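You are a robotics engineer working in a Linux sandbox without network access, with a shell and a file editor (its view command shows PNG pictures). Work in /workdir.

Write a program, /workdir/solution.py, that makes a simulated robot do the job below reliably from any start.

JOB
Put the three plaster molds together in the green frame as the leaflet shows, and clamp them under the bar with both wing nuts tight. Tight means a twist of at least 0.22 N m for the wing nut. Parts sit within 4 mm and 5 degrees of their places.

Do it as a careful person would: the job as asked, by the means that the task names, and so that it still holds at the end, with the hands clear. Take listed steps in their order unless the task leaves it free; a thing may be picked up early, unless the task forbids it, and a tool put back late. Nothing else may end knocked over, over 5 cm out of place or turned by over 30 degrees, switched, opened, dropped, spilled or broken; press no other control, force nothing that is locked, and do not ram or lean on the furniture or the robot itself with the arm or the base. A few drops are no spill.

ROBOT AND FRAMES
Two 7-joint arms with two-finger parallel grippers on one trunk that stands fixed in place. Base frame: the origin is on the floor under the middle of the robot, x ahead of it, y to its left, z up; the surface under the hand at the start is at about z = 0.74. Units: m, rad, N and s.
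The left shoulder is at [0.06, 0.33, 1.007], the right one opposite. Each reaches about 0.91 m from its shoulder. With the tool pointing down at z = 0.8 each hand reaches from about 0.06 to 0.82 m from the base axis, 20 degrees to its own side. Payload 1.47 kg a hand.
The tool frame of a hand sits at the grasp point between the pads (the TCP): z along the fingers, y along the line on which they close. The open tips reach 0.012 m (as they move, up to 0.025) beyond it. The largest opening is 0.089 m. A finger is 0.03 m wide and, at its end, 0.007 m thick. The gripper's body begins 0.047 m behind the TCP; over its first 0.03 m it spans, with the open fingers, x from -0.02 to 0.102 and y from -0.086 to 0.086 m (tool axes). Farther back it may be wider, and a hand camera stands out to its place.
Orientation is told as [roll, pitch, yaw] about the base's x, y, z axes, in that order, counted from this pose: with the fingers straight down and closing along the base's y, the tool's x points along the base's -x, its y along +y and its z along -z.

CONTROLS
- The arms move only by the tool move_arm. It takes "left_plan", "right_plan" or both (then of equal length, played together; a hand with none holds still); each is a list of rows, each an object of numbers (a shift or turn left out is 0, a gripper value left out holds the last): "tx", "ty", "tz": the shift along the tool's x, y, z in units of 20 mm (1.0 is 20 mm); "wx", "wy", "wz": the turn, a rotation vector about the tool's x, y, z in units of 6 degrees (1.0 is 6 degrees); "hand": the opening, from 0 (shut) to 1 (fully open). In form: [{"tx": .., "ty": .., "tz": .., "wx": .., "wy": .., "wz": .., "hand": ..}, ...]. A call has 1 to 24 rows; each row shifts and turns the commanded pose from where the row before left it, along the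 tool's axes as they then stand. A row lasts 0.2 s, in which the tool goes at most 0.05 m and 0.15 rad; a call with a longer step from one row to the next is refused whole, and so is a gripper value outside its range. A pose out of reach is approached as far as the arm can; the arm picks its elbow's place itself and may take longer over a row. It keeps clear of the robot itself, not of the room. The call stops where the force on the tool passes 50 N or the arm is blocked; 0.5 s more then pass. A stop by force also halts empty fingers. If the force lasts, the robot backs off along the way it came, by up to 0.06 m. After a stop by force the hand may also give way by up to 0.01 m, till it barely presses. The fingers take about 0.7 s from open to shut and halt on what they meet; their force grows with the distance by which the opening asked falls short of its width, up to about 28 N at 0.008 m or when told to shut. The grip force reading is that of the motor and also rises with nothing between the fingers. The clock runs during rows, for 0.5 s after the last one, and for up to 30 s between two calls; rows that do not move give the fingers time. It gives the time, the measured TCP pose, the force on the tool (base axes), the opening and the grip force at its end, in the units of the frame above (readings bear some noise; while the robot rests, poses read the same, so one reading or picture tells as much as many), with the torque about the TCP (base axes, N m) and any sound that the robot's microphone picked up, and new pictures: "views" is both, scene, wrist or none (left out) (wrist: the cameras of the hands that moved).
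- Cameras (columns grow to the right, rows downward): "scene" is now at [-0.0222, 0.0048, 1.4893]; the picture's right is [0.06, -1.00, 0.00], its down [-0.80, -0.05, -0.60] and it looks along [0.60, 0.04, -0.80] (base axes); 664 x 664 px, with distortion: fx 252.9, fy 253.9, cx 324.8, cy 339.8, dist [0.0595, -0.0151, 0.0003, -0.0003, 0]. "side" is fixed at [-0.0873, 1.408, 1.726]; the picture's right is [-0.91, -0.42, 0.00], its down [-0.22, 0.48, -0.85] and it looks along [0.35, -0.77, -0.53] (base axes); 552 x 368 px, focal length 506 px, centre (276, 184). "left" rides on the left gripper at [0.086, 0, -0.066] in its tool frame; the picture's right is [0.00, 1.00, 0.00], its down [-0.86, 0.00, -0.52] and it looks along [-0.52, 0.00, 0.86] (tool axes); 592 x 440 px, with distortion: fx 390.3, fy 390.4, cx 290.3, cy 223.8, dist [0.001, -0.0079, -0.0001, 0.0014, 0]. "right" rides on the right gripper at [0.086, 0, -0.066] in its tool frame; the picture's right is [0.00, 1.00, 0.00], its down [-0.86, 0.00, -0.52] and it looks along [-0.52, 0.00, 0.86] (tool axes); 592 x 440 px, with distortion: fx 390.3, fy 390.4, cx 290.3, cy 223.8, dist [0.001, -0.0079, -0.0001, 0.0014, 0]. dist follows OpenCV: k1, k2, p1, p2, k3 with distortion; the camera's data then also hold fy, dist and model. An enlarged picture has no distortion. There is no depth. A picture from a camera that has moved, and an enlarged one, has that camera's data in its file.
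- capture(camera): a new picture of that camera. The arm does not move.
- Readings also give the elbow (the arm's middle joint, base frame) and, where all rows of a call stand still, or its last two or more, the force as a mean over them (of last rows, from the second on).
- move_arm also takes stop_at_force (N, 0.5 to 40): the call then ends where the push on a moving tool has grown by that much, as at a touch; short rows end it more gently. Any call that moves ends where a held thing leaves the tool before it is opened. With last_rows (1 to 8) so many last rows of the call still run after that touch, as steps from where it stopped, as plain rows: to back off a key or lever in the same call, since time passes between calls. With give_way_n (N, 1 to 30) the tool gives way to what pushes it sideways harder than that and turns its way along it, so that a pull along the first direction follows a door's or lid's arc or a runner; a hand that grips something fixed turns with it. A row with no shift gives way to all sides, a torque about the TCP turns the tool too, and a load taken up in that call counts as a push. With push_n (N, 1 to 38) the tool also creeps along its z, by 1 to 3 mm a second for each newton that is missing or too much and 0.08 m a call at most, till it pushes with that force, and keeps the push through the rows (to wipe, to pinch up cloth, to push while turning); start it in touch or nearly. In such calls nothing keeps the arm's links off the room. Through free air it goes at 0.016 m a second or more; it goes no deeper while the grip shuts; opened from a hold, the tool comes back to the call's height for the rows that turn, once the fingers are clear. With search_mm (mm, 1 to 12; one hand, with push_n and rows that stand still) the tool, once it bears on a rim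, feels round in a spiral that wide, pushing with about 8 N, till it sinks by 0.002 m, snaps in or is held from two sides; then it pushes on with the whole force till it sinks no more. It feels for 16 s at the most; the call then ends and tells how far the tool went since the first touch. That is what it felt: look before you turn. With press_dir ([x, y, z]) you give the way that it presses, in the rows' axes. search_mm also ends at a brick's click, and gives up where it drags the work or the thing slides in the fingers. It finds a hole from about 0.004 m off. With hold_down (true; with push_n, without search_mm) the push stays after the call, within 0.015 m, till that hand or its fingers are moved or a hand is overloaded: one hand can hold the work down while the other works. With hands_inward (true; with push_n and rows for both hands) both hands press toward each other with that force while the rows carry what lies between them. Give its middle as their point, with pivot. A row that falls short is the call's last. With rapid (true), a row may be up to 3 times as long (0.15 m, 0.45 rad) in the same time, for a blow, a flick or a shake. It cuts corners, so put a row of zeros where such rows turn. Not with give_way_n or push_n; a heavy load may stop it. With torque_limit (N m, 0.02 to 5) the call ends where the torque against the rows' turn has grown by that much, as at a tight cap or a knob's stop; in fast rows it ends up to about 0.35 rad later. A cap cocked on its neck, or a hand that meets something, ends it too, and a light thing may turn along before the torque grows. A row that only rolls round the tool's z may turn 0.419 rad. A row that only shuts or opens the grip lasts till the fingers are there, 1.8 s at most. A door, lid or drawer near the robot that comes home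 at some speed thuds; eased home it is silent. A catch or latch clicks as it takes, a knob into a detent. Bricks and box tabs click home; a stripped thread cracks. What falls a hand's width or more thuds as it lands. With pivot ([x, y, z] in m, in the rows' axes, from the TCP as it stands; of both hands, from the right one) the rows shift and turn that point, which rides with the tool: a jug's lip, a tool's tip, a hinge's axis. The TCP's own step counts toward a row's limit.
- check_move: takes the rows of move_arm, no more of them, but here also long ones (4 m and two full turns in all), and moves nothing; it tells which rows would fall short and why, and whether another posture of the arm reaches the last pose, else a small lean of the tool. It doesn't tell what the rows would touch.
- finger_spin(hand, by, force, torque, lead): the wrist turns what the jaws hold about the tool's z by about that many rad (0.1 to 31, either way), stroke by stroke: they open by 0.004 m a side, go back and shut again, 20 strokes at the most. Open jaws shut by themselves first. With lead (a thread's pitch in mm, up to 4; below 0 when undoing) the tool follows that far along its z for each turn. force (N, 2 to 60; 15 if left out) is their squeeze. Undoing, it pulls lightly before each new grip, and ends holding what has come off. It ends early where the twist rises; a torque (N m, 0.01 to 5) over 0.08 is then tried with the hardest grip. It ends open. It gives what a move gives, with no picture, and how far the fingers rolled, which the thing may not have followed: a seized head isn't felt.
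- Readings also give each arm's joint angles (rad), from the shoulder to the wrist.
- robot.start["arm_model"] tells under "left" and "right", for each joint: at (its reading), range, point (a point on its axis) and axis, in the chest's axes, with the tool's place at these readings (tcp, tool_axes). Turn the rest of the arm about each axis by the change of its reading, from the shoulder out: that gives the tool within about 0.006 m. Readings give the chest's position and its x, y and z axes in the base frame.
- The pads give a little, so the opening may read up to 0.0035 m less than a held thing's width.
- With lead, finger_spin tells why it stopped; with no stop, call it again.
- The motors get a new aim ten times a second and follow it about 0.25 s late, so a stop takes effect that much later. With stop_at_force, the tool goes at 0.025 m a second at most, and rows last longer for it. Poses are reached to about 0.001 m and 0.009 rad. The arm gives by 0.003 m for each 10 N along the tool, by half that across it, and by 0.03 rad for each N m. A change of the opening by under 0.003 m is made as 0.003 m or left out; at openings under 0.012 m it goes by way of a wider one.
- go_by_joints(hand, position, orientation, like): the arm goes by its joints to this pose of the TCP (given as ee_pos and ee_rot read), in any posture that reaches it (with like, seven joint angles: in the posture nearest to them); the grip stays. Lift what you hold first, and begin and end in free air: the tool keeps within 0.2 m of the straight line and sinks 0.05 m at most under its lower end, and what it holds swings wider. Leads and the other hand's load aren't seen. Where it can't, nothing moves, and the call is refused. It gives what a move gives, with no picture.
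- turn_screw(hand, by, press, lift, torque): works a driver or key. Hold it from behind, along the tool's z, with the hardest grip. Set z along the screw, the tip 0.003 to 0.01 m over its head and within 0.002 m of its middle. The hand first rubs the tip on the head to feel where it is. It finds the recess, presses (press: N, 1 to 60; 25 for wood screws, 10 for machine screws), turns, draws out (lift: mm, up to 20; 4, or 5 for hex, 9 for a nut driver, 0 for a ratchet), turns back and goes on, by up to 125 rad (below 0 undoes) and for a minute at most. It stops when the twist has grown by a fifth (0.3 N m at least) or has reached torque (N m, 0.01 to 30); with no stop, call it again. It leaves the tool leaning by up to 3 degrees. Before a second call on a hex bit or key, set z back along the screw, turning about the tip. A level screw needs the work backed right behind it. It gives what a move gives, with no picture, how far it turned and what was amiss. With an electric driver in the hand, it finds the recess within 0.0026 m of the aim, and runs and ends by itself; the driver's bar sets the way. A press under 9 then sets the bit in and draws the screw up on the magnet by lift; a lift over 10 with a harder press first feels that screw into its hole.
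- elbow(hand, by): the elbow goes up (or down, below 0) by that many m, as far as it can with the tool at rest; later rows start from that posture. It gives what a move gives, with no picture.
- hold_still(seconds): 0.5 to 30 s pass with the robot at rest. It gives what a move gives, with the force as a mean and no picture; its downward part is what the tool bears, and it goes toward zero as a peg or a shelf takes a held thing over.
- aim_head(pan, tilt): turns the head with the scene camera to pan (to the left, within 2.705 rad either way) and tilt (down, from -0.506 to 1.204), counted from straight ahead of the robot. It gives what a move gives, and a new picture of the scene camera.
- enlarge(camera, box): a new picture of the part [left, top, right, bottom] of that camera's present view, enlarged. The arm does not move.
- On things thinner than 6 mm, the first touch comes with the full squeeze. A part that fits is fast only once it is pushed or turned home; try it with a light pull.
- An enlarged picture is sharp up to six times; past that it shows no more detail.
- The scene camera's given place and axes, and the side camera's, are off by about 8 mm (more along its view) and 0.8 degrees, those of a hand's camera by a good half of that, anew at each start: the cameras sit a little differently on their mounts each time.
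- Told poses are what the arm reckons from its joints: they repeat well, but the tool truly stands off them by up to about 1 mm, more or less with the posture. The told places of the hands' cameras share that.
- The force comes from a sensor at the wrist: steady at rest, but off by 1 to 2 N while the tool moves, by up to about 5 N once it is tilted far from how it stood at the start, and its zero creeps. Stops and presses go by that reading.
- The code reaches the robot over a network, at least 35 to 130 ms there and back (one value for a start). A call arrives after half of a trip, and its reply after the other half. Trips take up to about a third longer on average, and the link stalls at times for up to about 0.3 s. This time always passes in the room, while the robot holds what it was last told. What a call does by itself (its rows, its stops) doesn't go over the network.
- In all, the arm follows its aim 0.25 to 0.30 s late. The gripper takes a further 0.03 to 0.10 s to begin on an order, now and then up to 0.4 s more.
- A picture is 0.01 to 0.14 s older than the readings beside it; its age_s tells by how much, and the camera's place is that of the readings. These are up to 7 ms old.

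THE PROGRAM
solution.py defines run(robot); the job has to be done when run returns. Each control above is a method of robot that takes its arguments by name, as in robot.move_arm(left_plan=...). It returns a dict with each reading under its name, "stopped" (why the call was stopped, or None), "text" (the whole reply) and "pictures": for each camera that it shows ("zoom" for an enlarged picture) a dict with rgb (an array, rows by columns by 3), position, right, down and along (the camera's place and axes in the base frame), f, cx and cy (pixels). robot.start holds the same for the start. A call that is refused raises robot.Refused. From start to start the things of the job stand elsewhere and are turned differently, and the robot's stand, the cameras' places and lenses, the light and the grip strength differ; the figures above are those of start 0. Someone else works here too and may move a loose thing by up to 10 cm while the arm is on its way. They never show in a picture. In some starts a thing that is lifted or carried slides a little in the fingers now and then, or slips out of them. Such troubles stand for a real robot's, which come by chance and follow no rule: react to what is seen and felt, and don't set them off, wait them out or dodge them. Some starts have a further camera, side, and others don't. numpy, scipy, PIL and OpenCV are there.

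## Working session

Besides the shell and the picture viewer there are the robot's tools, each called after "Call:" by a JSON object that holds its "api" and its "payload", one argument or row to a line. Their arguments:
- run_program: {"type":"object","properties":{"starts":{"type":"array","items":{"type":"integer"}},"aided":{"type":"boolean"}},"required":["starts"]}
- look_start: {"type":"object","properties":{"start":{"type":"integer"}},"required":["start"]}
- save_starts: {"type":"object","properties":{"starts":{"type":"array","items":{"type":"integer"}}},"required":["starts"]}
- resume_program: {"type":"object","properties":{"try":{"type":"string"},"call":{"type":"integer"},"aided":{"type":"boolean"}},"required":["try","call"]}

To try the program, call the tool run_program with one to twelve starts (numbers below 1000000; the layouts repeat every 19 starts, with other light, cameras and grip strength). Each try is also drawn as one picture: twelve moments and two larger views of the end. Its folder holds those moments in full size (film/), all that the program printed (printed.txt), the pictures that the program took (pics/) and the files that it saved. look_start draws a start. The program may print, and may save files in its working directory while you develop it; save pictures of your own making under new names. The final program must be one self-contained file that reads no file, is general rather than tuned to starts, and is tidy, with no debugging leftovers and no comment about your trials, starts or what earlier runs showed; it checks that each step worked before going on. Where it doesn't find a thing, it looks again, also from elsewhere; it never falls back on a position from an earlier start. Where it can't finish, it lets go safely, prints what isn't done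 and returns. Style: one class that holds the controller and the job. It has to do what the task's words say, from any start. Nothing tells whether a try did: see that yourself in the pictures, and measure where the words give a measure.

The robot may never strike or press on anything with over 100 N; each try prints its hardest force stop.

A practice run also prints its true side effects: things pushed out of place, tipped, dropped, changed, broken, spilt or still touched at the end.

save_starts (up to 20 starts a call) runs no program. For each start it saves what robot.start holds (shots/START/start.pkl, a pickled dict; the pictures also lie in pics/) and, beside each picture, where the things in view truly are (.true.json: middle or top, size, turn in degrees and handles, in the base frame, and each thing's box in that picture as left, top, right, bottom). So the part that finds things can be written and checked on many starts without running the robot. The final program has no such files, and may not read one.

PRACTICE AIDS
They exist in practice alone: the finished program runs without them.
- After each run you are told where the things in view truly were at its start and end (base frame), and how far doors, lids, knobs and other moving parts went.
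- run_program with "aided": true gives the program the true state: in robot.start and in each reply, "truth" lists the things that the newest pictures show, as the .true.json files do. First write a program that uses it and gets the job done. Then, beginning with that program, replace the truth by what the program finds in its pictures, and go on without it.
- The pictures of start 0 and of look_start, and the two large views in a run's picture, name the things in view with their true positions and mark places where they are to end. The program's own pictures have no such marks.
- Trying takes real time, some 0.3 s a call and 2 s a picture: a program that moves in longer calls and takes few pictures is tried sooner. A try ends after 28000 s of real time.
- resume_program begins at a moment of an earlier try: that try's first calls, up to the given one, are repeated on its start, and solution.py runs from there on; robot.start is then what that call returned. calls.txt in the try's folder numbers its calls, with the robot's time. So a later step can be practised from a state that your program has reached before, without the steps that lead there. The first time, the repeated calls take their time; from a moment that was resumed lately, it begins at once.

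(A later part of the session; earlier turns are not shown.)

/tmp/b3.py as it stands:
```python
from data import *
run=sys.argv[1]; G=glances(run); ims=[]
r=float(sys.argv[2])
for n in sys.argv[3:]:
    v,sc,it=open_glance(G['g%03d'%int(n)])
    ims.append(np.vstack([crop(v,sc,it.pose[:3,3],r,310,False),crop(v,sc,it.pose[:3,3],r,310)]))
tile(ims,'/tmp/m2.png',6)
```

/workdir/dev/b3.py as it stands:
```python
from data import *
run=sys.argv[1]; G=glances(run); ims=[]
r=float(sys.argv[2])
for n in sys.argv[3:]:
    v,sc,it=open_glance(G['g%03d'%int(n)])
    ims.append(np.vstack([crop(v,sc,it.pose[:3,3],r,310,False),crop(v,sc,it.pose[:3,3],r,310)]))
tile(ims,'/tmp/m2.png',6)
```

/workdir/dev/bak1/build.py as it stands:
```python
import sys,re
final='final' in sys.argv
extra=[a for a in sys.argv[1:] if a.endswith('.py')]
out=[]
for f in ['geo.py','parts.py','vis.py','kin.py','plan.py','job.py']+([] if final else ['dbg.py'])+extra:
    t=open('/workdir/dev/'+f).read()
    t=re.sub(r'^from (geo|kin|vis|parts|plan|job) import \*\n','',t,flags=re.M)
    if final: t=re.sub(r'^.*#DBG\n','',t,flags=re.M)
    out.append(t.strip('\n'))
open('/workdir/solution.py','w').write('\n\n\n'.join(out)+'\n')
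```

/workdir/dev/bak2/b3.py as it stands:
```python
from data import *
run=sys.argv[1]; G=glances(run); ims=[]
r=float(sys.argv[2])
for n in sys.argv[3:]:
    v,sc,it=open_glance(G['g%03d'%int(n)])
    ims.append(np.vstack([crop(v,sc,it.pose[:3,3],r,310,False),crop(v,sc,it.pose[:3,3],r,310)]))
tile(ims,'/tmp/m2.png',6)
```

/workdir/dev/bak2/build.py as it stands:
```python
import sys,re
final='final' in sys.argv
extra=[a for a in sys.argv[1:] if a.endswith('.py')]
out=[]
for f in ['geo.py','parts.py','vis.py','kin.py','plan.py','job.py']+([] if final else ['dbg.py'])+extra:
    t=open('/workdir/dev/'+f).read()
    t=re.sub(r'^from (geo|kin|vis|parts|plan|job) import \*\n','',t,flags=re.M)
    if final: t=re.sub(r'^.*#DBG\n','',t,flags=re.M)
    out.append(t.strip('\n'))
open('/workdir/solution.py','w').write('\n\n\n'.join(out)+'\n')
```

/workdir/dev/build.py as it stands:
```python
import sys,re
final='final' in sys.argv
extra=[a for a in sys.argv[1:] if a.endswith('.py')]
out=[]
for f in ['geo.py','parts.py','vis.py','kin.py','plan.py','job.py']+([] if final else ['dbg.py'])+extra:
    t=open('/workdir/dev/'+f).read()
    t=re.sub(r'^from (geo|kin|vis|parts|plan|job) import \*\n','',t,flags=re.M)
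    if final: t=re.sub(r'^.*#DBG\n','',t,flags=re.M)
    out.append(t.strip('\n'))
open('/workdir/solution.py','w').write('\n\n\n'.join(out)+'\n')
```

```bash
cd /workdir/dev; cat job.py | sed -n 400,760p
```

```text
            growth = (finger_tip(hold.width) - finger_tip(hold.width + 2 * gap)) * -tool[2, 2]
            LOG("  floor at", round(1000 * (self.tool(hand)[2, 3] - tool[2, 3]), 1), round(growth * 1000, 1))  #DBG
            self.drive(hand, [backed_off(self.aims[hand], growth + MM * hold.rough)])
        else:
            self.feel(hand, tool)
        if apart(self.tool(hand), tool)[0] < 0.007 and self.tool(hand)[2, 3] < tool[2, 3] + 0.004:
            self.grip(hand, 0.0)
            error = (inverse(tool) @ self.tool(hand))[:3, 3]
            LOG("  width", self.opening(hand), round(hold.width, 4), (1000 * error).round(1))  #DBG
            if self.is_holding(hand, hold.width, 0.03 if hold.rough else 0.004):
                seat = inverse(tool) @ item.pose if hold.rough else inverse(hold.tool)
                self.load = Record(item=item, hand=hand, seat=shift(-error[0], 0, -error[2]) @ seat,
                                   width=round(self.opening(hand), 3), play=0.5 if hold.final else 6.0)
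                return True
            self.grip(hand, hold.width + 2 * gap)
        self.withdraw(hand, 0.06)
        return False

    def let_go(self):
        """Opens the fingers as far as there is room, and withdraws."""
        hand, item = self.load.hand, self.load.item
        width = round(self.opening(hand), 3)
        roomy = depth_in(self.site(item).easy, carried(self.tool(hand), hand_skin(width))) < 0
        item.pose, self.load = self.tool(hand) @ self.load.seat, None
        self.grip(hand, width + (0.016 if roomy else 0.008))
        self.withdraw(hand, 0.05)

    def check_load(self):
        """Sees how the part sits in the fingers; gives whether it is still there."""
        load = self.load
        if not self.is_holding(load.hand, load.width) or not self.glance(load.hand, load.item):
            return False
        load.seat = inverse(self.tool(load.hand)) @ load.item.pose
        return True

    def present_hold(self):
        return Record(hand=self.load.hand, tool=inverse(self.load.seat), width=self.load.width, cost=0.0)

    def set_down(self, move):
        """Lowers the load on to the board and lets it go; gives whether it came to that. If the part
        doesn't sit in the fingers as planned, the move is planned anew."""
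        load, hand = self.load, self.load.hand
        for fresh in (False, True):
            tool = move.target @ move.hold.tool
            if not (self.travel(hand, self.above(hand, shift(z=0.025) @ tool, 0.012))
                    and self.is_holding(hand, load.width)):
                return False
            self.check_load()
            as_planned = alike(load.item.kind, load.seat, inverse(move.hold.tool), 0.005, 7)
            better = not (as_planned or fresh) and move.by(self.present_hold())
            if not better:
                break
            move = better
            LOG("  anew", round(move.cost, 1), move.target[:3, 3].round(3), round(lean_of(move.target @ move.hold.tool)))  #DBG
        self.feel(hand, shift(z=BOARD - 0.006 - lowest(load.item.body, tool @ load.seat)) @ tool, 3.0, 0.018)
        LOG("  down at", (1000 * (self.tool(hand) @ self.load.seat - move.target)[:3, 3]).round(1))  #DBG
        self.let_go()
        load.item.pose = move.rest if as_planned else load.item.pose
        return True

    def put_aside(self):
        """Sets the load down on a free spot; gives whether it came to that."""
        load, site = self.load, self.site(self.load.item)
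        if not self.is_holding(load.hand, load.width):
            return False
        load.item.pose = self.tool(load.hand) @ load.seat
        move = move_aside(site, self.chains, free_spots(site, load.item), load.item, [self.present_hold()])
        LOG("  aside", move and move.target[:3, 3].round(3))  #DBG
        return move is not None and self.set_down(move)

    def tool_for(self, move, aside=0.0, up=0.0):
        """The tool pose that has the load in its slot, or so far aside and up from there."""
        return self.goal_in(move.item.kind, move.slot) @ shift(0, aside, up) @ move.spin @ inverse(self.load.seat)

    def line_up(self, move, aside, lead):
        """Brings the load over its slot, by what the camera sees of both; gives whether it is there."""
        hand, load, below = self.load.hand, self.load, but(self.frame.riders, self.load.item)
        for _ in range(4):
            if not (self.check_load() and all(self.sits_in(item, item.slot) for item in below)):
                return False
            if load.item.kind == "nut":
                if not alike("nut", load.seat, inverse(move.hold.tool), 0.008, 7):
                    return False
                load.seat = hung_straight(load.seat, move.hold.tool)
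            level = self.tool_for(move, aside, lead)
            if depth_in(self.site(load.item).top, carried(self.tool_for(move), hand_skin(load.width))) > MM:
                return False
            gaps = np.abs(offset_of(self.tool(hand), level))
            if (gaps < (0.005, 0.005, 0.012, 0.03, 0.03, 0.03)).all():
                return True
            raised = shift(z=max(0.0, self.aims[hand][2, 3] - level[2, 3])) @ level
            self.drive(hand, glide(self.aims[hand], raised) + glide(raised, level), stop_at_force=6.0)
        return False

    def lower(self, hand, seated, lead, forces):
        """Lowers the load from over a pose until it rests; gives how far over that pose it does."""
        self.poise(hand, shift(z=lead - 0.003) @ seated)
        LOG("  poised", (offset_of(self.tool(hand), shift(z=lead - 0.003) @ seated) * np.repeat([1000, 57.3], 3)).round(1))  #DBG
        for force in forces:
            self.feel(hand, shift(z=-0.005) @ seated, force, 0.013)
            LOG("  height", (offset_of(self.tool(hand), seated) * np.repeat([1000, 57.3], 3)).round(1))  #DBG
            if self.tool(hand)[2, 3] - seated[2, 3] < 1.8 * MM:
                break
        return self.tool(hand)[2, 3] - seated[2, 3]

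    def insert(self, move):
        """Seats the load in its slot, and leaves the fingers on it; gives whether it went home. A mold's
        first half goes in clear of the recess's rim and then slides to it; the second comes from outside."""
        hand, kind = self.load.hand, move.item.kind
        move.spin = inverse(self.goal_in(kind, move.slot)) @ move.target
        if kind == "nut":
            joints = postures(self.chains[hand], (move.target @ inverse(self.load.seat))[None])[0][0]
            move.spin = move.spin @ turn("z", np.degrees(self.chains[hand].sense * joints[6]) + 90)
        paired = any(item.kind == "half" and item.slot[0, 3] == move.slot[0, 3] for item in self.frame.riders)
        aside, entry = (0.0, 0.0) if kind != "half" else (0.004, 0.4 * MM) if paired else (-1.5 * MM, -1.5 * MM)
        lead = 0.036 if kind == "bar" else 0.012
        if not self.travel(hand, self.above(hand, self.tool_for(move, aside, lead), 0.01)):
            return False
        for x, y in RETRIES:
            if not self.line_up(move, aside, lead):
                return False
            across, zero = unit(self.aims[hand][:3, 1] * (1, 1, 0)), self.reply[hand + "_contact_force"][2]
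            seated = shift(*x * np.cross(across, UP) + y * across) @ self.tool_for(move, entry)
            height = self.lower(hand, seated, lead, (4.0,) if kind == "nut" else (6.0, 10.0))
            if kind == "nut" and not -1.5 * MM < height < 2.2 * MM:
                self.load.seat = shift(z=height - 0.5 * MM) @ self.load.seat
            elif self.start_thread(hand, zero) if kind == "nut" else height < 2.4 * MM:
                if entry < 0:
                    raised = shift(z=0.5 * MM) @ self.aims[hand]
                    way = (self.tool_for(move, 0.3 * MM) - self.tool_for(move, entry))[:3, 3]
                    self.drive(hand, [raised] + glide(raised, shift(*way) @ raised, step=MM), stop_at_force=4.0)
                return True
            self.drive(hand, glide(self.aims[hand], shift(z=max(lead, height + 0.005)) @ seated, step=0.005))
        return False

    def deliver(self, move):
        """Takes the load to its slot or to its spot on the board, and leaves it; gives whether it got there."""
        hand, item = self.load.hand, move.item
        if not self.drive(hand, glide(self.aims[hand], shift(z=0.015) @ self.aims[hand], step=0.005)):
            return False
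        if not move.final:
            return self.set_down(move)
        if not self.insert(move):
            return False
        if item.kind == "nut":
            item.slot, item.hold = move.slot, move.hold
            self.run_down(hand, move.hold)
        self.misses = []
        self.let_go()
        return True

    def carry_out(self, move):
        """Makes a move and sees how the part then lies; where something is amiss, it looks around."""
        hand, item, known = move.hold.hand, move.item, move.item.pose
        LOG("MOVE", show(item, False), hand, "final" if move.final else "park", round(move.cost, 1), "w", round(move.hold.width, 4), "rough" * move.hold.rough, "lean", round(lean_of(item.pose @ move.hold.tool)), round(lean_of(move.target @ move.hold.tool)), "to", move.target[:3, 3].round(3), "t", self.reply["t"])  #DBG
        if not self.approach(item, move.hold):
            self.misses.append(bearing(item) @ move.hold.tool)
            self.look_for(item.pose[:3, 3])
        elif not alike(item.kind, known, item.pose, 0.012, 12):
            self.take_stock()
        elif not self.take(item, move.hold):
            self.misses.append(bearing(item) @ move.hold.tool)
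            self.review(hand, item)
        elif self.deliver(move):
            self.review(hand, item)
            if move.final and item.kind != "nut": LOG("  misfit", (np.array(self.misfit(item, move.slot)) * (1000, 1000, 1)).round(1))  #DBG
        else:
            self.misses.append(move.target @ move.hold.tool)
            if self.put_aside():
                self.review(hand, item)
                self.look_for(move.target[:3, 3])
            else:
                spot = self.tool(hand)[:3, 3]
                self.get_rid_of_load()
                self.forget(item)
                self.look_for(spot)

    def get_rid_of_load(self):
        """Lowers what may still be in the fingers until it rests, and lets it go."""
        hand = self.load.hand
        if self.is_holding(hand, self.load.width):
            self.feel(hand, shift(z=TABLE - self.aims[hand][2, 3]) @ self.aims[hand], 4.0)
            self.let_go()
        else:
            self.load = None
            self.withdraw(hand, 0.06)

    # ------------------------------------------------------------ screwing

    def roll(self, hand, degrees, pace, pitch=0.0, axis=np.eye(4), **options):
        """Turns the tool about its own axis or one beside it, so many degrees a row; gives whether
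        nothing stopped it."""
        start = self.aims[hand]
        poses = [start @ axis @ turn("z", a) @ shift(z=pitch * a / 360) @ inverse(axis)
                 for a in np.linspace(0, degrees, int(abs(degrees) / pace) + 2)[1:]]
        self.aims[hand] = poses[-1]
        return self.send(hand, rows_of(start, poses), **options)

    def stroke_left(self, hand):
        """How far (degrees) the wrist can still turn a nut clockwise."""
        return 150 - np.degrees(self.chains[hand].sense * self.joints(hand)[6])

    def start_thread(self, hand, zero):
        """Turns a nut on to its stud under a light push; gives whether it then bears a pull."""
        axis = shift(*self.load.seat[:2, 3])
        self.roll(hand, 180, 8, axis=axis, push_n=4)
        start = self.tool(hand)
        for _ in range(8):
            self.send(hand, [{"tz": -0.06}, {}, {}])
            pull = zero - self.reply[hand + "_contact_force"][2]
            LOG("  pull", round(pull, 1), (1000 * (self.tool(hand) - start)[:3, 3]).round(1))  #DBG
            if pull > 3.5 or self.tool(hand)[2, 3] - start[2, 3] > 0.003:
                break
        self.aims[hand] = shift(z=0.3 * MM * pull) @ self.tool(hand)
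        if pull > 3.5:
            self.drive(hand, [start])
        else:
            self.roll(hand, -180, 8, axis=axis)
        return pull > 3.5

    def regrip(self, hand, degrees=-180):
        """Lets go of a nut's wings and takes them again half a turn off."""
        height = self.aims[hand][2, 3]
        self.grip(hand, 0.058)
        LOG("  opened", round(1000 * (self.tool(hand)[2, 3] - height), 1))  #DBG
        self.roll(hand, degrees, 23)
        LOG("  rolled", round(1000 * (self.tool(hand)[2, 3] - height), 1))  #DBG
        self.aims[hand] = self.tool(hand)
        self.drive(hand, [shift(z=height - self.aims[hand][2, 3]) @ self.aims[hand]])
        self.grip(hand, 0.0)
        LOG("  regrip", self.opening(hand), np.round(self.reply[hand + "_contact_force"], 1), np.round(self.reply[hand + "_ft_torque"], 3), self.tool(hand)[:3, 3].round(4))  #DBG
        if not self.is_holding(hand, self.load.width):
            raise RuntimeError("the fingers lost a wing nut on its stud")

    def screw(self, hand, degrees, limit):
        """Screws the nut in the fingers on, stroke by stroke; gives whether the twist stayed under the limit."""
        while degrees > 0:
            if self.stroke_left(hand) < min(degrees, 90):
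                self.regrip(hand)
            stroke = min(degrees, self.stroke_left(hand))
            if not self.roll(hand, stroke, 16, PITCH, torque_limit=limit):
                return False
            degrees -= stroke
        return True

    def run_down(self, hand, hold):
        """Takes a started nut by its middle, and screws it down to a little over the bar."""
        centred, self.load.seat = self.aims[hand] @ self.load.seat @ hold.tool, inverse(hold.tool)
        self.grip(hand, 0.058)
        self.drive(hand, [centred])
        self.regrip(hand)
        self.screw(hand, 1440, 0.15)

    def twist(self, hand, zero, torque):
        """Turns a nut that is down, step by step, until it resists with the torque."""
        turned, felt = 0.0, [0.0] * 3
        while np.mean(felt[-3:]) < torque:
            step = np.clip((torque - felt[-1]) / 0.025, 2, min(15, 2 + turned / 2))
            if not self.screw(hand, step, 0.6):
                break
            turned += step
            felt.append(self.reply[hand + "_ft_torque"][2] - zero)
            if turned > 900:
                raise RuntimeError("a wing nut doesn't get tight")
        LOG("  twisted", torque, round(zero, 3), round(turned, 1), np.round(felt[3:], 2))  #DBG

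    def take_screwed(self, nut):
        """Takes a nut on its stud by the wings; gives the hand, and what its torque reads with no load."""
        hand = nut.hold.hand
        holds = [Record(**dict(vars(nut.hold), tool=spin @ nut.hold.tool)) for spin in KINDS["nut"].spins]
        LOG("DRAW", show(nut, False), hand, "t", self.reply["t"])  #DBG
        for _ in range(4):
            angles = postures(self.chains[hand], np.array([nut.pose @ hold.tool for hold in holds]))[0][:, 6]
            hold = holds[np.abs(self.chains[hand].sense * angles + 0.6).argmin()]
            if self.approach(nut, hold):
                zero = np.mean([self.robot.hold_still(seconds=0.5)[hand + "_ft_torque"][2] for _ in range(5)])
                if self.take(nut, hold):
                    return hand, zero
            self.look_for(nut.pose[:3, 3])
        raise RuntimeError("a wing nut can't be taken on its stud")

    def tighten(self):
        """Finds where each nut meets the bar, then draws them down in turns, so that the bar stays level."""
        first, second = sorted((item for item in self.parts() if item.kind == "nut"),
                               key=lambda nut: nut.hold.hand != self.busy)
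        for nut, slack in ((first, 150), (second, 45)):
            hand, _ = self.take_screwed(nut)
            if self.screw(hand, 3000, 0.12):
                raise RuntimeError("a wing nut doesn't come down on the bar")
            if self.stroke_left(hand) + slack > 315:
                self.regrip(hand, 180)
            self.roll(hand, -slack, 20, PITCH)
            self.let_go()
        for nut, torque in ((first, 0.15), (second, 0.24), (first, 0.33), (second, 0.33)):
            self.twist(*self.take_screwed(nut), torque)
            self.let_go()
        LOG("nuts at", [round(1000 * float(nut.pose[2, 3] - BOARD), 1) for nut in (first, second)])  #DBG
        if max(first.pose[2, 3], second.pose[2, 3]) > BOARD + 0.147:
            raise RuntimeError("a wing nut has jammed over the bar")

    # ------------------------------------------------------------ the whole

    def assemble(self):
        fresh = True
        for _ in range(90):
            steps = self.open_slots()
            if not steps:
                return
            _, kind, places = steps[0]
            if kind == "nut":
                self.study_nuts()
            move = self.choose(kind, places)
            if move:
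                self.carry_out(move)
            elif fresh:
                raise RuntimeError("no way was found to go on with the " + steps[0][0])
            else:
                self.survey()
            fresh = move is None
        raise RuntimeError("too many tries")

    def run(self):
        try:
            for hand in SIDE:
                self.drive(hand, glide(self.aims[hand], shift(z=1.12 - self.aims[hand][2, 3]) @ self.aims[hand]))
                self.busy = hand
                self.park()
            self.survey()
            self.seen = len(self.scene)
            self.assemble()
            self.tighten()
            print("The molds are together and clamped.")
        except Exception as trouble:
            import traceback; LOG(traceback.format_exc())  #DBG
            steps = [name for name, _, _ in self.open_slots()] if self.frame else list(STEPS)
            print("Stopped, as %s. Not done: %s." % (trouble, ", ".join(steps + ["tightening"])))
            if self.load:
                self.get_rid_of_load()
        self.park()
        STATE(self)  #DBG


def run(robot):
    MoldAssembly(robot).run()
```

```bash
cd /workdir/dev; ./py b3.py /workdir/runs/027_start48 0.05 51 52 53 57 58 59 63 64 65; grep -n "STUDY\|MOVE\|saved g05\|floor at\|depths" ../runs/027_start48/log.txt | tail -32 | cut -c1-200
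```

```text
210:MOVE foot [440.3, 310.6, 763.0] yaw 51.5 tilt 0.0 left park 1.6 w 0.052  lean 0 0 to [0.455 0.27  0.763] t 588.2
213:  depths [-7.0, -7.0, -7.0]
221:NO MOVE
242:STUDY 3 nut [551.4, 356.6, 747.2] yaw 156.7 tilt 119.0 -> nut [551.1, 356.5, 747.5] yaw 156.9 tilt 118.3 0.77 t 725.7
249:MOVE nut [551.1, 356.5, 747.5] yaw 156.9 tilt 118.3 left park 12.4 w 0.046 rough lean 0 21 to [0.565 0.27  0.76 ] t 725.7
252:  depths [-1.0, -1.0, -1.0]
254:  floor at -2.9 2.4
264:MOVE nut [566.3, 271.2, 759.9] yaw -179.2 tilt 97.3 left park 4.6 w 0.046  lean 12 12 to [0.331 0.032 0.76 ] t 757.8
267:  depths [-3.9, -3.9, -3.9]
268:  floor at -6.0 2.4
277:STUDY 3 nut [316.9, 31.1, 747.9] yaw -158.5 tilt 97.3 -> nut [317.7, 30.7, 750.6] yaw -159.4 tilt 93.1 0.7 t 808.7
279:  saved g050
281:  saved g051
283:  saved g052
284:MOVE nut [317.7, 30.7, 750.6] yaw -159.4 tilt 93.1 right park 16.8 w 0.038 rough lean 14 4 to [ 0.405 -0.365  0.76 ] t 808.7
287:  saved g053
288:  depths [-1.0, -1.0, -1.0]
290:  floor at -2.5 1.8
294:  saved g054
295:STUDY 3 nut [319.5, 39.7, 747.9] yaw -146.7 tilt 97.3 -> nut [318.5, 41.1, 750.0] yaw -145.8 tilt 92.6 0.81 t 870.3
297:  saved g055
299:  saved g056
301:  saved g057
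302:MOVE nut [318.5, 41.1, 750.0] yaw -145.8 tilt 92.6 right park 11.1 w 0.036 rough lean 0 0 to [ 0.505 -0.36   0.761] t 870.3
305:  saved g058
306:  depths [2.0, -1.0, -1.0]
308:  floor at 1.1 1.1
312:  saved g059
313:STUDY 3 nut [318.3, 50.5, 747.6] yaw -134.0 tilt 112.2 -> nut [318.2, 51.5, 747.8] yaw -133.3 tilt 111.6 0.77 t 933.7
320:NO MOVE
341:STUDY 3 nut [318.1, 51.1, 747.6] yaw -133.9 tilt 111.2 -> nut [318.3, 51.4, 748.0] yaw -133.2 tilt 111.7 0.76 t 1045.3
348:NO MOVE
```

View /tmp/m2.png

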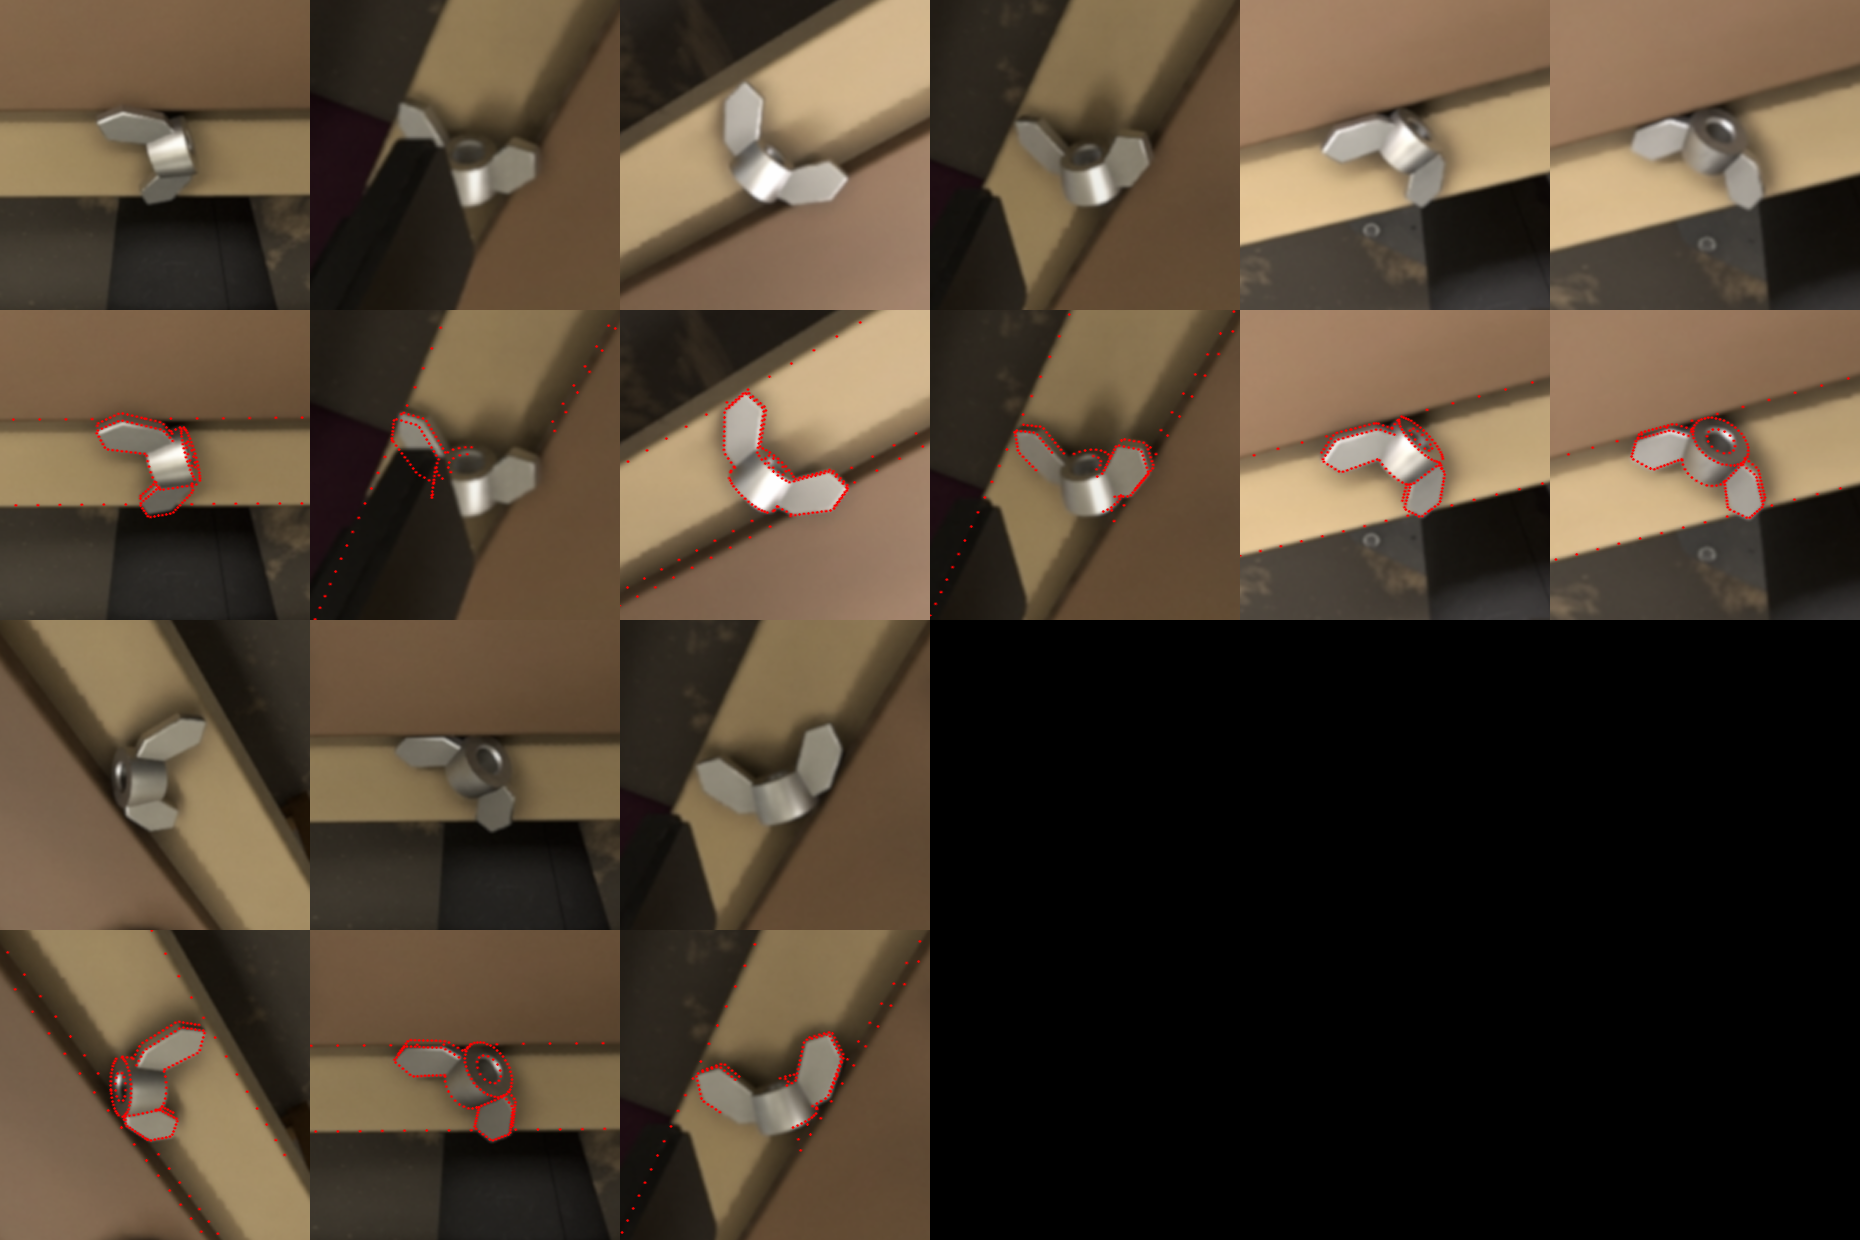

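```bash
cd /workdir/dev; python build.py; ls -la ../solution.py; tail -5 ../solution.py
```

```text
-rw-r--r-- 1 agent agent 109694 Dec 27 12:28 ../solution.py
    LOG("  saved g%03d" % _n[0])
def STATE(m):
    LOG("END t", m.reply["t"])
    LOG("STATE", repr(({h: x.round(6).tolist() for h, x in m.mounts.items()}, [(t.kind, t.pose.round(6).tolist()) for t in m.scene])))
np.set_printoptions(suppress=True, linewidth=200)
```

Call:
{"api": "run_program", "payload": {
  "starts": [38,39,40,45,67,49]
}}

```text
start 38: the program ran to its end; ended at 1202 s after 596 calls; force stops 0; side effects: none; picture: runs/028_start38/film.png
truly, at the start (base frame, m): mold foot middle [0.739, 0.375, 0.759], turned 30.0 degrees; mold half middle [0.649, 0.29, 0.785], turned -90.0 degrees; mold half middle [0.75, -0.23, 0.773], turned -66.0 degrees; mold collar middle [0.576, -0.374, 0.759], turned -175.0 degrees; mold foot middle [0.492, 0.284, 0.763], turned 29.0 degrees; mold half middle [0.579, 0.287, 0.785], turned -120.0 degrees; mold half middle [0.559, -0.169, 0.785], turned -31.0 degrees; mold collar middle [0.677, -0.349, 0.761], turned 90.0 degrees; mold foot middle [0.426, 0.423, 0.763], turned 14.0 degrees; mold half middle [0.399, 0.156, 0.785], turned -146.0 degrees; mold half middle [0.41, -0.177, 0.785], turned -123.0 degrees; mold collar middle [0.432, -0.351, 0.761], turned -96.0 degrees; clamp bar middle [0.49, 0.05, 0.761], turned -90.0 degrees; wing nut middle [0.363, 0.246, 0.751], turned 128.0 degrees; wing nut middle [0.42, -0.06, 0.763], turned -90.0 degrees; mold board middle [0.55, 0.05, 0.746], turned -90.0 degrees
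truly, at the end (base frame, m): mold foot middle [0.61, -0.038, 0.773], turned 90.0 degrees; mold half middle [0.63, 0.139, 0.812], turned -90.0 degrees; mold half middle [0.59, 0.139, 0.812], turned 90.0 degrees; mold collar middle [0.61, -0.038, 0.852], turned -90.0 degrees; mold foot middle [0.61, 0.051, 0.773], turned 90.0 degrees; mold half middle [0.63, 0.051, 0.812], turned -90.0 degrees; mold half middle [0.59, -0.038, 0.812], turned 90.0 degrees; mold collar middle [0.61, 0.139, 0.852], turned 90.0 degrees; mold foot middle [0.61, 0.139, 0.773], turned -90.0 degrees; mold half middle [0.591, 0.051, 0.812], turned 90.0 degrees; mold half middle [0.63, -0.038, 0.812], turned -90.0 degrees; mold collar middle [0.611, 0.051, 0.852], turned 90.0 degrees; clamp bar middle [0.61, 0.05, 0.873], turned -90.0 degrees; wing nut middle [0.609, 0.2, 0.894], turned 39.0 degrees; wing nut middle [0.609, -0.1, 0.894], turned 75.0 degrees
The molds are together and clamped.

start 39: the program ran to its end; ended at 1249 s after 631 calls; force stops 0; side effects: none; picture: runs/028_start39/film.png
truly, at the start (base frame, m): mold foot middle [0.565, 0.285, 0.763], turned -90.0 degrees; mold half middle [0.55, 0.194, 0.785], turned -131.0 degrees; mold half middle [0.643, -0.308, 0.773], turned 0.0 degrees; mold collar middle [0.591, -0.473, 0.759], turned -12.0 degrees; mold foot middle [0.45, 0.285, 0.763], turned -90.0 degrees; mold half middle [0.449, 0.19, 0.785], turned -90.0 degrees; mold half middle [0.43, -0.269, 0.785], turned -174.0 degrees; mold collar middle [0.485, -0.385, 0.764], turned -94.0 degrees; mold foot middle [0.321, 0.322, 0.763], turned -108.0 degrees; mold half middle [0.351, 0.205, 0.785], turned 99.0 degrees; mold half middle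 [0.295, -0.216, 0.785], turned -35.0 degrees; mold collar middle [0.38, -0.45, 0.762], turned 168.0 degrees; clamp bar middle [0.39, -0.05, 0.761], turned -90.0 degrees; wing nut middle [0.264, 0.167, 0.751], turned 113.0 degrees; wing nut middle [0.319, -0.079, 0.759], turned -172.0 degrees; mold frame middle [0.51, -0.05, 0.821], turned -90.0 degrees
truly, at the end (base frame, m): mold foot middle [0.508, -0.051, 0.773], turned -90.0 degrees; mold half middle [0.529, 0.038, 0.812], turned -90.0 degrees; mold half middle [0.489, 0.038, 0.812], turned 90.0 degrees; mold collar middle [0.508, -0.05, 0.852], turned 89.0 degrees; mold foot middle [0.509, 0.038, 0.773], turned -90.0 degrees; mold half middle [0.529, -0.051, 0.812], turned -91.0 degrees; mold half middle [0.528, -0.137, 0.812], turned -90.0 degrees; mold collar middle [0.508, -0.137, 0.852], turned -90.0 degrees; mold foot middle [0.507, -0.137, 0.773], turned 90.0 degrees; mold half middle [0.489, -0.05, 0.812], turned 89.0 degrees; mold half middle [0.488, -0.138, 0.812], turned 90.0 degrees; mold collar middle [0.509, 0.038, 0.852], turned -91.0 degrees; clamp bar middle [0.508, -0.051, 0.873], turned -90.0 degrees; wing nut middle [0.507, -0.2, 0.894], turned -143.0 degrees; wing nut middle [0.508, 0.1, 0.894], turned -167.0 degrees
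The molds are together and clamped.

start 40: the program ran to its end; ended at 1485 s after 690 calls; force stops 0; side effects: none; picture: runs/028_start40/film.png
truly, at the start (base frame, m): mold foot middle [0.59, 0.358, 0.757], turned 178.0 degrees; mold half middle [0.476, 0.284, 0.785], turned 14.0 degrees; mold half middle [0.497, -0.18, 0.785], turned -175.0 degrees; mold collar middle [0.506, -0.36, 0.761], turned 160.0 degrees; mold foot middle [0.4, 0.385, 0.763], turned -90.0 degrees; mold half middle [0.39, 0.286, 0.785], turned 109.0 degrees; mold half middle [0.413, -0.19, 0.785], turned 102.0 degrees; mold collar middle [0.391, -0.367, 0.752], turned 90.0 degrees; mold foot middle [0.283, 0.354, 0.763], turned -111.0 degrees; mold half middle [0.264, 0.243, 0.785], turned -68.0 degrees; mold half middle [0.301, -0.19, 0.785], turned 90.0 degrees; mold collar middle [0.348, -0.282, 0.764], turned -115.0 degrees; clamp bar middle [0.34, 0.05, 0.761], turned -90.0 degrees; wing nut middle [0.237, -0.101, 0.757], turned -44.0 degrees; wing nut middle [0.277, 0.003, 0.759], turned 47.0 degrees; mold frame middle [0.46, 0.05, 0.821], turned -90.0 degrees
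truly, at the end (base frame, m): mold foot middle [0.461, 0.139, 0.773], turned -90.0 degrees; mold half middle [0.481, 0.139, 0.812], turned -90.0 degrees; mold half middle [0.481, 0.049, 0.812], turned -90.0 degrees; mold collar middle [0.461, -0.038, 0.852], turned 91.0 degrees; mold foot middle [0.461, 0.05, 0.773], turned -90.0 degrees; mold half middle [0.441, 0.05, 0.812], turned 90.0 degrees; mold half middle [0.481, -0.038, 0.812], turned -90.0 degrees; mold collar middle [0.461, 0.138, 0.852], turned -90.0 degrees; mold foot middle [0.461, -0.038, 0.773], turned 90.0 degrees; mold half middle [0.441, 0.138, 0.812], turned 90.0 degrees; mold half middle [0.441, -0.038, 0.812], turned 90.0 degrees; mold collar middle [0.462, 0.05, 0.852], turned -90.0 degrees; clamp bar middle [0.46, 0.051, 0.873], turned -90.0 degrees; wing nut middle [0.46, 0.2, 0.894], turned 24.0 degrees; wing nut middle [0.46, -0.1, 0.894], turned 43.0 degrees
The molds are together and clamped.

start 45: the program ran to its end; ended at 1341 s after 686 calls; force stops 0; side effects: none; picture: runs/028_start45/film.png
truly, at the start (base frame, m): mold foot middle [0.595, 0.277, 0.763], turned 22.0 degrees; mold half middle [0.549, 0.19, 0.785], turned -90.0 degrees; mold half middle [0.605, -0.283, 0.785], turned 16.0 degrees; mold collar middle [0.601, -0.426, 0.762], turned 166.0 degrees; mold foot middle [0.45, 0.285, 0.763], turned -90.0 degrees; mold half middle [0.449, 0.19, 0.785], turned -90.0 degrees; mold half middle [0.476, -0.296, 0.785], turned 52.0 degrees; mold collar middle [0.49, -0.457, 0.759], turned -88.0 degrees; mold foot middle [0.352, 0.35, 0.761], turned 173.0 degrees; mold half middle [0.311, 0.236, 0.785], turned -132.0 degrees; mold half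 middle [0.345, -0.269, 0.785], turned 12.0 degrees; mold collar middle [0.335, -0.385, 0.764], turned -90.0 degrees; clamp bar middle [0.39, -0.05, 0.761], turned -90.0 degrees; wing nut middle [0.327, -0.096, 0.759], turned 4.0 degrees; wing nut middle [0.335, -0.171, 0.759], turned 116.0 degrees; mold frame middle [0.51, -0.05, 0.821], turned -90.0 degrees
truly, at the end (base frame, m): mold foot middle [0.51, -0.05, 0.773], turned -90.0 degrees; mold half middle [0.53, 0.037, 0.812], turned -90.0 degrees; mold half middle [0.491, -0.05, 0.812], turned 90.0 degrees; mold collar middle [0.511, -0.138, 0.852], turned -90.0 degrees; mold foot middle [0.51, 0.037, 0.773], turned -90.0 degrees; mold half middle [0.53, -0.138, 0.812], turned -90.0 degrees; mold half middle [0.531, -0.05, 0.812], turned -90.0 degrees; mold collar middle [0.511, -0.05, 0.852], turned -90.0 degrees; mold foot middle [0.51, -0.138, 0.773], turned -90.0 degrees; mold half middle [0.49, 0.037, 0.812], turned 90.0 degrees; mold half middle [0.491, -0.138, 0.812], turned 90.0 degrees; mold collar middle [0.51, 0.037, 0.852], turned 90.0 degrees; clamp bar middle [0.51, -0.051, 0.873], turned -90.0 degrees; wing nut middle [0.51, -0.2, 0.894], turned -111.0 degrees; wing nut middle [0.509, 0.1, 0.894], turned -143.0 degrees
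The molds are together and clamped.

start 67: the program ran to its end; ended at 988 s after 440 calls; force stops 0; side effects: none; picture: runs/028_start67/film.png
truly, at the start (base frame, m): mold foot middle [0.679, 0.306, 0.76], turned -98.0 degrees; mold half middle [0.586, 0.175, 0.785], turned 37.0 degrees; mold half middle [0.582, -0.279, 0.785], turned -149.0 degrees; mold collar middle [0.615, -0.385, 0.764], turned -90.0 degrees; mold foot middle [0.441, 0.31, 0.763], turned 52.0 degrees; mold half middle [0.483, 0.178, 0.785], turned -64.0 degrees; mold half middle [0.465, -0.285, 0.785], turned 30.0 degrees; mold collar middle [0.39, -0.485, 0.758], turned 9.0 degrees; mold foot middle [0.348, 0.318, 0.763], turned 172.0 degrees; mold half middle [0.377, 0.215, 0.785], turned -167.0 degrees; mold half middle [0.353, -0.26, 0.785], turned -35.0 degrees; mold collar middle [0.624, -0.482, 0.758], turned 18.0 degrees; clamp bar middle [0.44, -0.05, 0.761], turned -90.0 degrees; wing nut middle [0.364, 0.116, 0.759], turned 132.0 degrees; wing nut middle [0.342, -0.163, 0.757], turned -179.0 degrees; mold board middle [0.5, -0.05, 0.746], turned -90.0 degrees
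truly, at the end (base frame, m): mold foot middle [0.561, -0.138, 0.773], turned -90.0 degrees; mold half middle [0.541, 0.038, 0.812], turned 90.0 degrees; mold half middle [0.581, -0.049, 0.812], turned -90.0 degrees; mold collar middle [0.562, -0.138, 0.853], turned -90.0 degrees; mold foot middle [0.561, -0.049, 0.773], turned 90.0 degrees; mold half middle [0.581, 0.038, 0.812], turned -90.0 degrees; mold half middle [0.581, -0.137, 0.812], turned -90.0 degrees; mold collar middle [0.562, -0.049, 0.853], turned 90.0 degrees; mold foot middle [0.561, 0.038, 0.773], turned 90.0 degrees; mold half middle [0.542, -0.049, 0.812], turned 90.0 degrees; mold half middle [0.542, -0.137, 0.812], turned 90.0 degrees; mold collar middle [0.562, 0.039, 0.853], turned -90.0 degrees; clamp bar middle [0.561, -0.05, 0.874], turned -90.0 degrees; wing nut middle [0.56, 0.101, 0.896], turned 65.0 degrees; wing nut middle [0.342, -0.163, 0.757], turned -179.0 degrees
Stopped, as no way was found to go on with the wing nuts. Not done: wing nuts, tightening.

start 49: the program ran to its end; ended at 1381 s after 645 calls; force stops 0; side effects: none; picture: runs/028_start49/film.png
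truly, at the start (base frame, m): mold foot middle [0.515, 0.335, 0.763], turned -90.0 degrees; mold half middle [0.543, 0.219, 0.785], turned 142.0 degrees; mold half middle [0.551, -0.223, 0.785], turned 67.0 degrees; mold collar middle [0.538, -0.337, 0.764], turned 0.0 degrees; mold foot middle [0.4, 0.335, 0.763], turned -90.0 degrees; mold half middle [0.393, 0.242, 0.785], turned -154.0 degrees; mold half middle [0.433, -0.231, 0.785], turned -175.0 degrees; mold collar middle [0.385, -0.352, 0.764], turned 1.0 degrees; mold foot middle [0.266, 0.295, 0.763], turned -173.0 degrees; mold half middle [0.268, 0.193, 0.785], turned 71.0 degrees; mold half middle [0.3, -0.23, 0.785], turned 168.0 degrees; mold collar middle [0.303, -0.383, 0.764], turned 6.0 degrees; clamp bar middle [0.34, 0.0, 0.761], turned -90.0 degrees; wing nut middle [0.254, 0.075, 0.759], turned 43.0 degrees; wing nut middle [0.268, -0.088, 0.759], turned -136.0 degrees; mold frame middle [0.46, 0.0, 0.821], turned -90.0 degrees
truly, at the end (base frame, m): mold foot middle [0.461, 0.0, 0.773], turned -90.0 degrees; mold half middle [0.442, 0.0, 0.812], turned 90.0 degrees; mold half middle [0.482, 0.089, 0.812], turned -90.0 degrees; mold collar middle [0.462, -0.088, 0.852], turned -90.0 degrees; mold foot middle [0.461, 0.089, 0.773], turned -90.0 degrees; mold half middle [0.442, 0.089, 0.812], turned 91.0 degrees; mold half middle [0.482, -0.088, 0.812], turned -90.0 degrees; mold collar middle [0.462, 0.0, 0.852], turned 90.0 degrees; mold foot middle [0.462, -0.088, 0.773], turned 90.0 degrees; mold half middle [0.482, 0.0, 0.812], turned -90.0 degrees; mold half middle [0.442, -0.088, 0.812], turned 90.0 degrees; mold collar middle [0.462, 0.089, 0.852], turned -90.0 degrees; clamp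 bar middle [0.462, 0.0, 0.873], turned -90.0 degrees; wing nut middle [0.461, -0.15, 0.894], turned -146.0 degrees; wing nut middle [0.461, 0.15, 0.894], turned 32.0 degrees
The molds are together and clamped.
```

```bash
cd /workdir/runs; ../dev/lg 028_start67 | tail -40 | cut -c1-220; echo; grep -n "nut" 028_start67/log.txt | cut -c1-200 | head -60
```

```text
  height [-0.6 -0.6  0.2 -0.2  0.2 -0. ]
  pull -1.4 [0.1 0.  0. ]
  pull 0.0 [0.1 0.  0. ]
  pull 1.5 [0.1 0.  0. ]
  pull 3.2 [0.1 0.  0. ]
  pull 5.0 [0.1 0.  0. ]
  off 4.2 0.42
  opened 0.0
  rolled -0.1
  opened 0.1
  rolled -1.1
  opened -0.2
  rolled 0.1
  opened -0.3
  rolled -1.1
  opened -0.1
  rolled -0.8
  opened -0.0
  rolled -0.3
  opened -0.4
  rolled -0.7
  opened -0.3
  rolled -1.1
  g055  nut [561.1, 99.6, 900.5] yaw 65.6 tilt 0.2 e0.86 c0.79 l0.24 moved [ 1.4  0.1  0.  -0.   0.   0.2] dz -0.4
SURVEY t 872.8
  elbow left 0.025 0.003 [-26. -34.  57. 121.  17.  53.  25.] [ -1. -21.  39. 122.  -6.  52.  42.] [-0.05  0.23  1.26] [0.0004 0.    ] 1.2 None
  elbow left 0.007 0.005 [ -1. -47. -16. 128. -12.  98. -14.] [ -5. -46. -14. 128. -10.  97. -16.] [-0.12  0.34  1.24] [0.0001 0.    ] 1.0 None
STUDY 3 nut [342.0, -161.7, 756.6] yaw -178.3 tilt 140.8 -> nut [341.8, -162.0, 757.7] yaw -178.8 tilt 140.9 0.84 t 977.2
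  g056 study nut [341.8, -162.0, 757.7] yaw -178.8 tilt 140.9 e0 c0 l0
  g057 study nut [341.8, -162.0, 757.7] yaw -178.8 tilt 140.9 e0 c0 l0
  g058 study nut [341.8, -162.0, 757.7] yaw -178.8 tilt 140.9 e0 c0 l0
Traceback (most recent call last):
  File "solution.py", line 2109, in run
    self.assemble()
    ~~~~~~~~~~~~~^^
  File "solution.py", line 2095, in assemble
    raise RuntimeError("no way was found to go on with the " + steps[0][0])
RuntimeError: no way was found to go on with the wing nuts

END t 987.9

21:    nut [365.9, 117.3, 759.2] yaw 131.6 tilt 119.0 R0.73/0.95/1.33
22:    nut [341.6, -158.0, 759.2] yaw 165.1 tilt 119.0 R0.53/0.88/1.17
273:STUDY 3 nut [341.6, -158.0, 759.2] yaw 165.1 tilt 119.0 -> nut [341.7, -162.0, 757.7] yaw -178.7 tilt 140.9 0.82 t 704.5
274:  glance study nut [341.7, -162.0, 757.7] yaw -178.7 tilt 140.9 e0 c0 l0
276:  glance study nut [341.7, -162.0, 757.7] yaw -178.7 tilt 140.9 e0 c0 l0
278:  glance study nut [341.7, -162.0, 757.7] yaw -178.7 tilt 140.9 e0 c0 l0
280:MOVE nut [365.9, 117.3, 759.2] yaw 131.6 tilt 119.0 left park 9.1 w 0.046  lean 54 31 to [0.405 0.115 0.767] t 704.5
282:  glance  nut [365.5, 116.6, 759.2] yaw 132.0 tilt 119.0 e0.91 c0.86 l0.25 moved [-0.4 -0.7 -0.  -0.   0.   0.4] dz -0.8
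289:  glance held nut [406.6, 115.8, 792.0] yaw 118.1 tilt 32.2 e0.92 c0.65 l0.23 moved [ 1.   0.8  0.   0.3 -2.1 -1.6] dz -0.2
294:  glance  nut [401.1, 112.6, 764.0] yaw 118.1 tilt 0.0 e0.88 c0.48 l0.25 moved [-3.9 -2.4  0.  -0.  -0.  -1.9] dz 0.7
296:MOVE nut [401.1, 112.6, 764.0] yaw 118.1 tilt 0.0 left final 0.5 w 0.0033  lean 0 0 to [0.561 0.101 0.902] t 753.0
297:  glance  nut [400.2, 112.1, 764.0] yaw 117.9 tilt 0.0 e0.81 c0.77 l0.23 moved [-0.9 -0.5 -0.   0.   0.  -0.2] dz -0.3
302:  glance held nut [562.4, 100.4, 913.7] yaw -114.8 tilt 0.9 e0.89 c0.36 l0.05 moved [ 0.8  0.   0.  -0.6  0.3 -0.1] dz 0.9
338:  glance  nut [561.1, 99.6, 900.5] yaw 65.6 tilt 0.2 e0.86 c0.79 l0.24 moved [ 1.4  0.1  0.  -0.   0.   0.2] dz -0.4
344:  revise nut [342.3, -161.6, 757.7] yaw -178.3 tilt 140.8 R0.63/0.90/1.68
345:STUDY 3 nut [342.0, -161.7, 756.6] yaw -178.3 tilt 140.8 -> nut [341.8, -162.0, 757.7] yaw -178.8 tilt 140.9 0.84 t 977.2
346:  glance study nut [341.8, -162.0, 757.7] yaw -178.8 tilt 140.9 e0 c0 l0
348:  glance study nut [341.8, -162.0, 757.7] yaw -178.8 tilt 140.9 e0 c0 l0
350:  glance study nut [341.8, -162.0, 757.7] yaw -178.8 tilt 140.9 e0 c0 l0
358:RuntimeError: no way was found to go on with the wing nuts
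361:STATE ({'left': [[1.0, -0.000213, -0.000434, -0.003332], [0.000213, 1.0, -7.1e-05, 0.00435], [0.000434, 7.1e-05, 1.0, 0.001808], [0.0, 0.0, 0.0, 1.0]], 'right': [[0.999984, -0.001814, 0.005321, 0.
```

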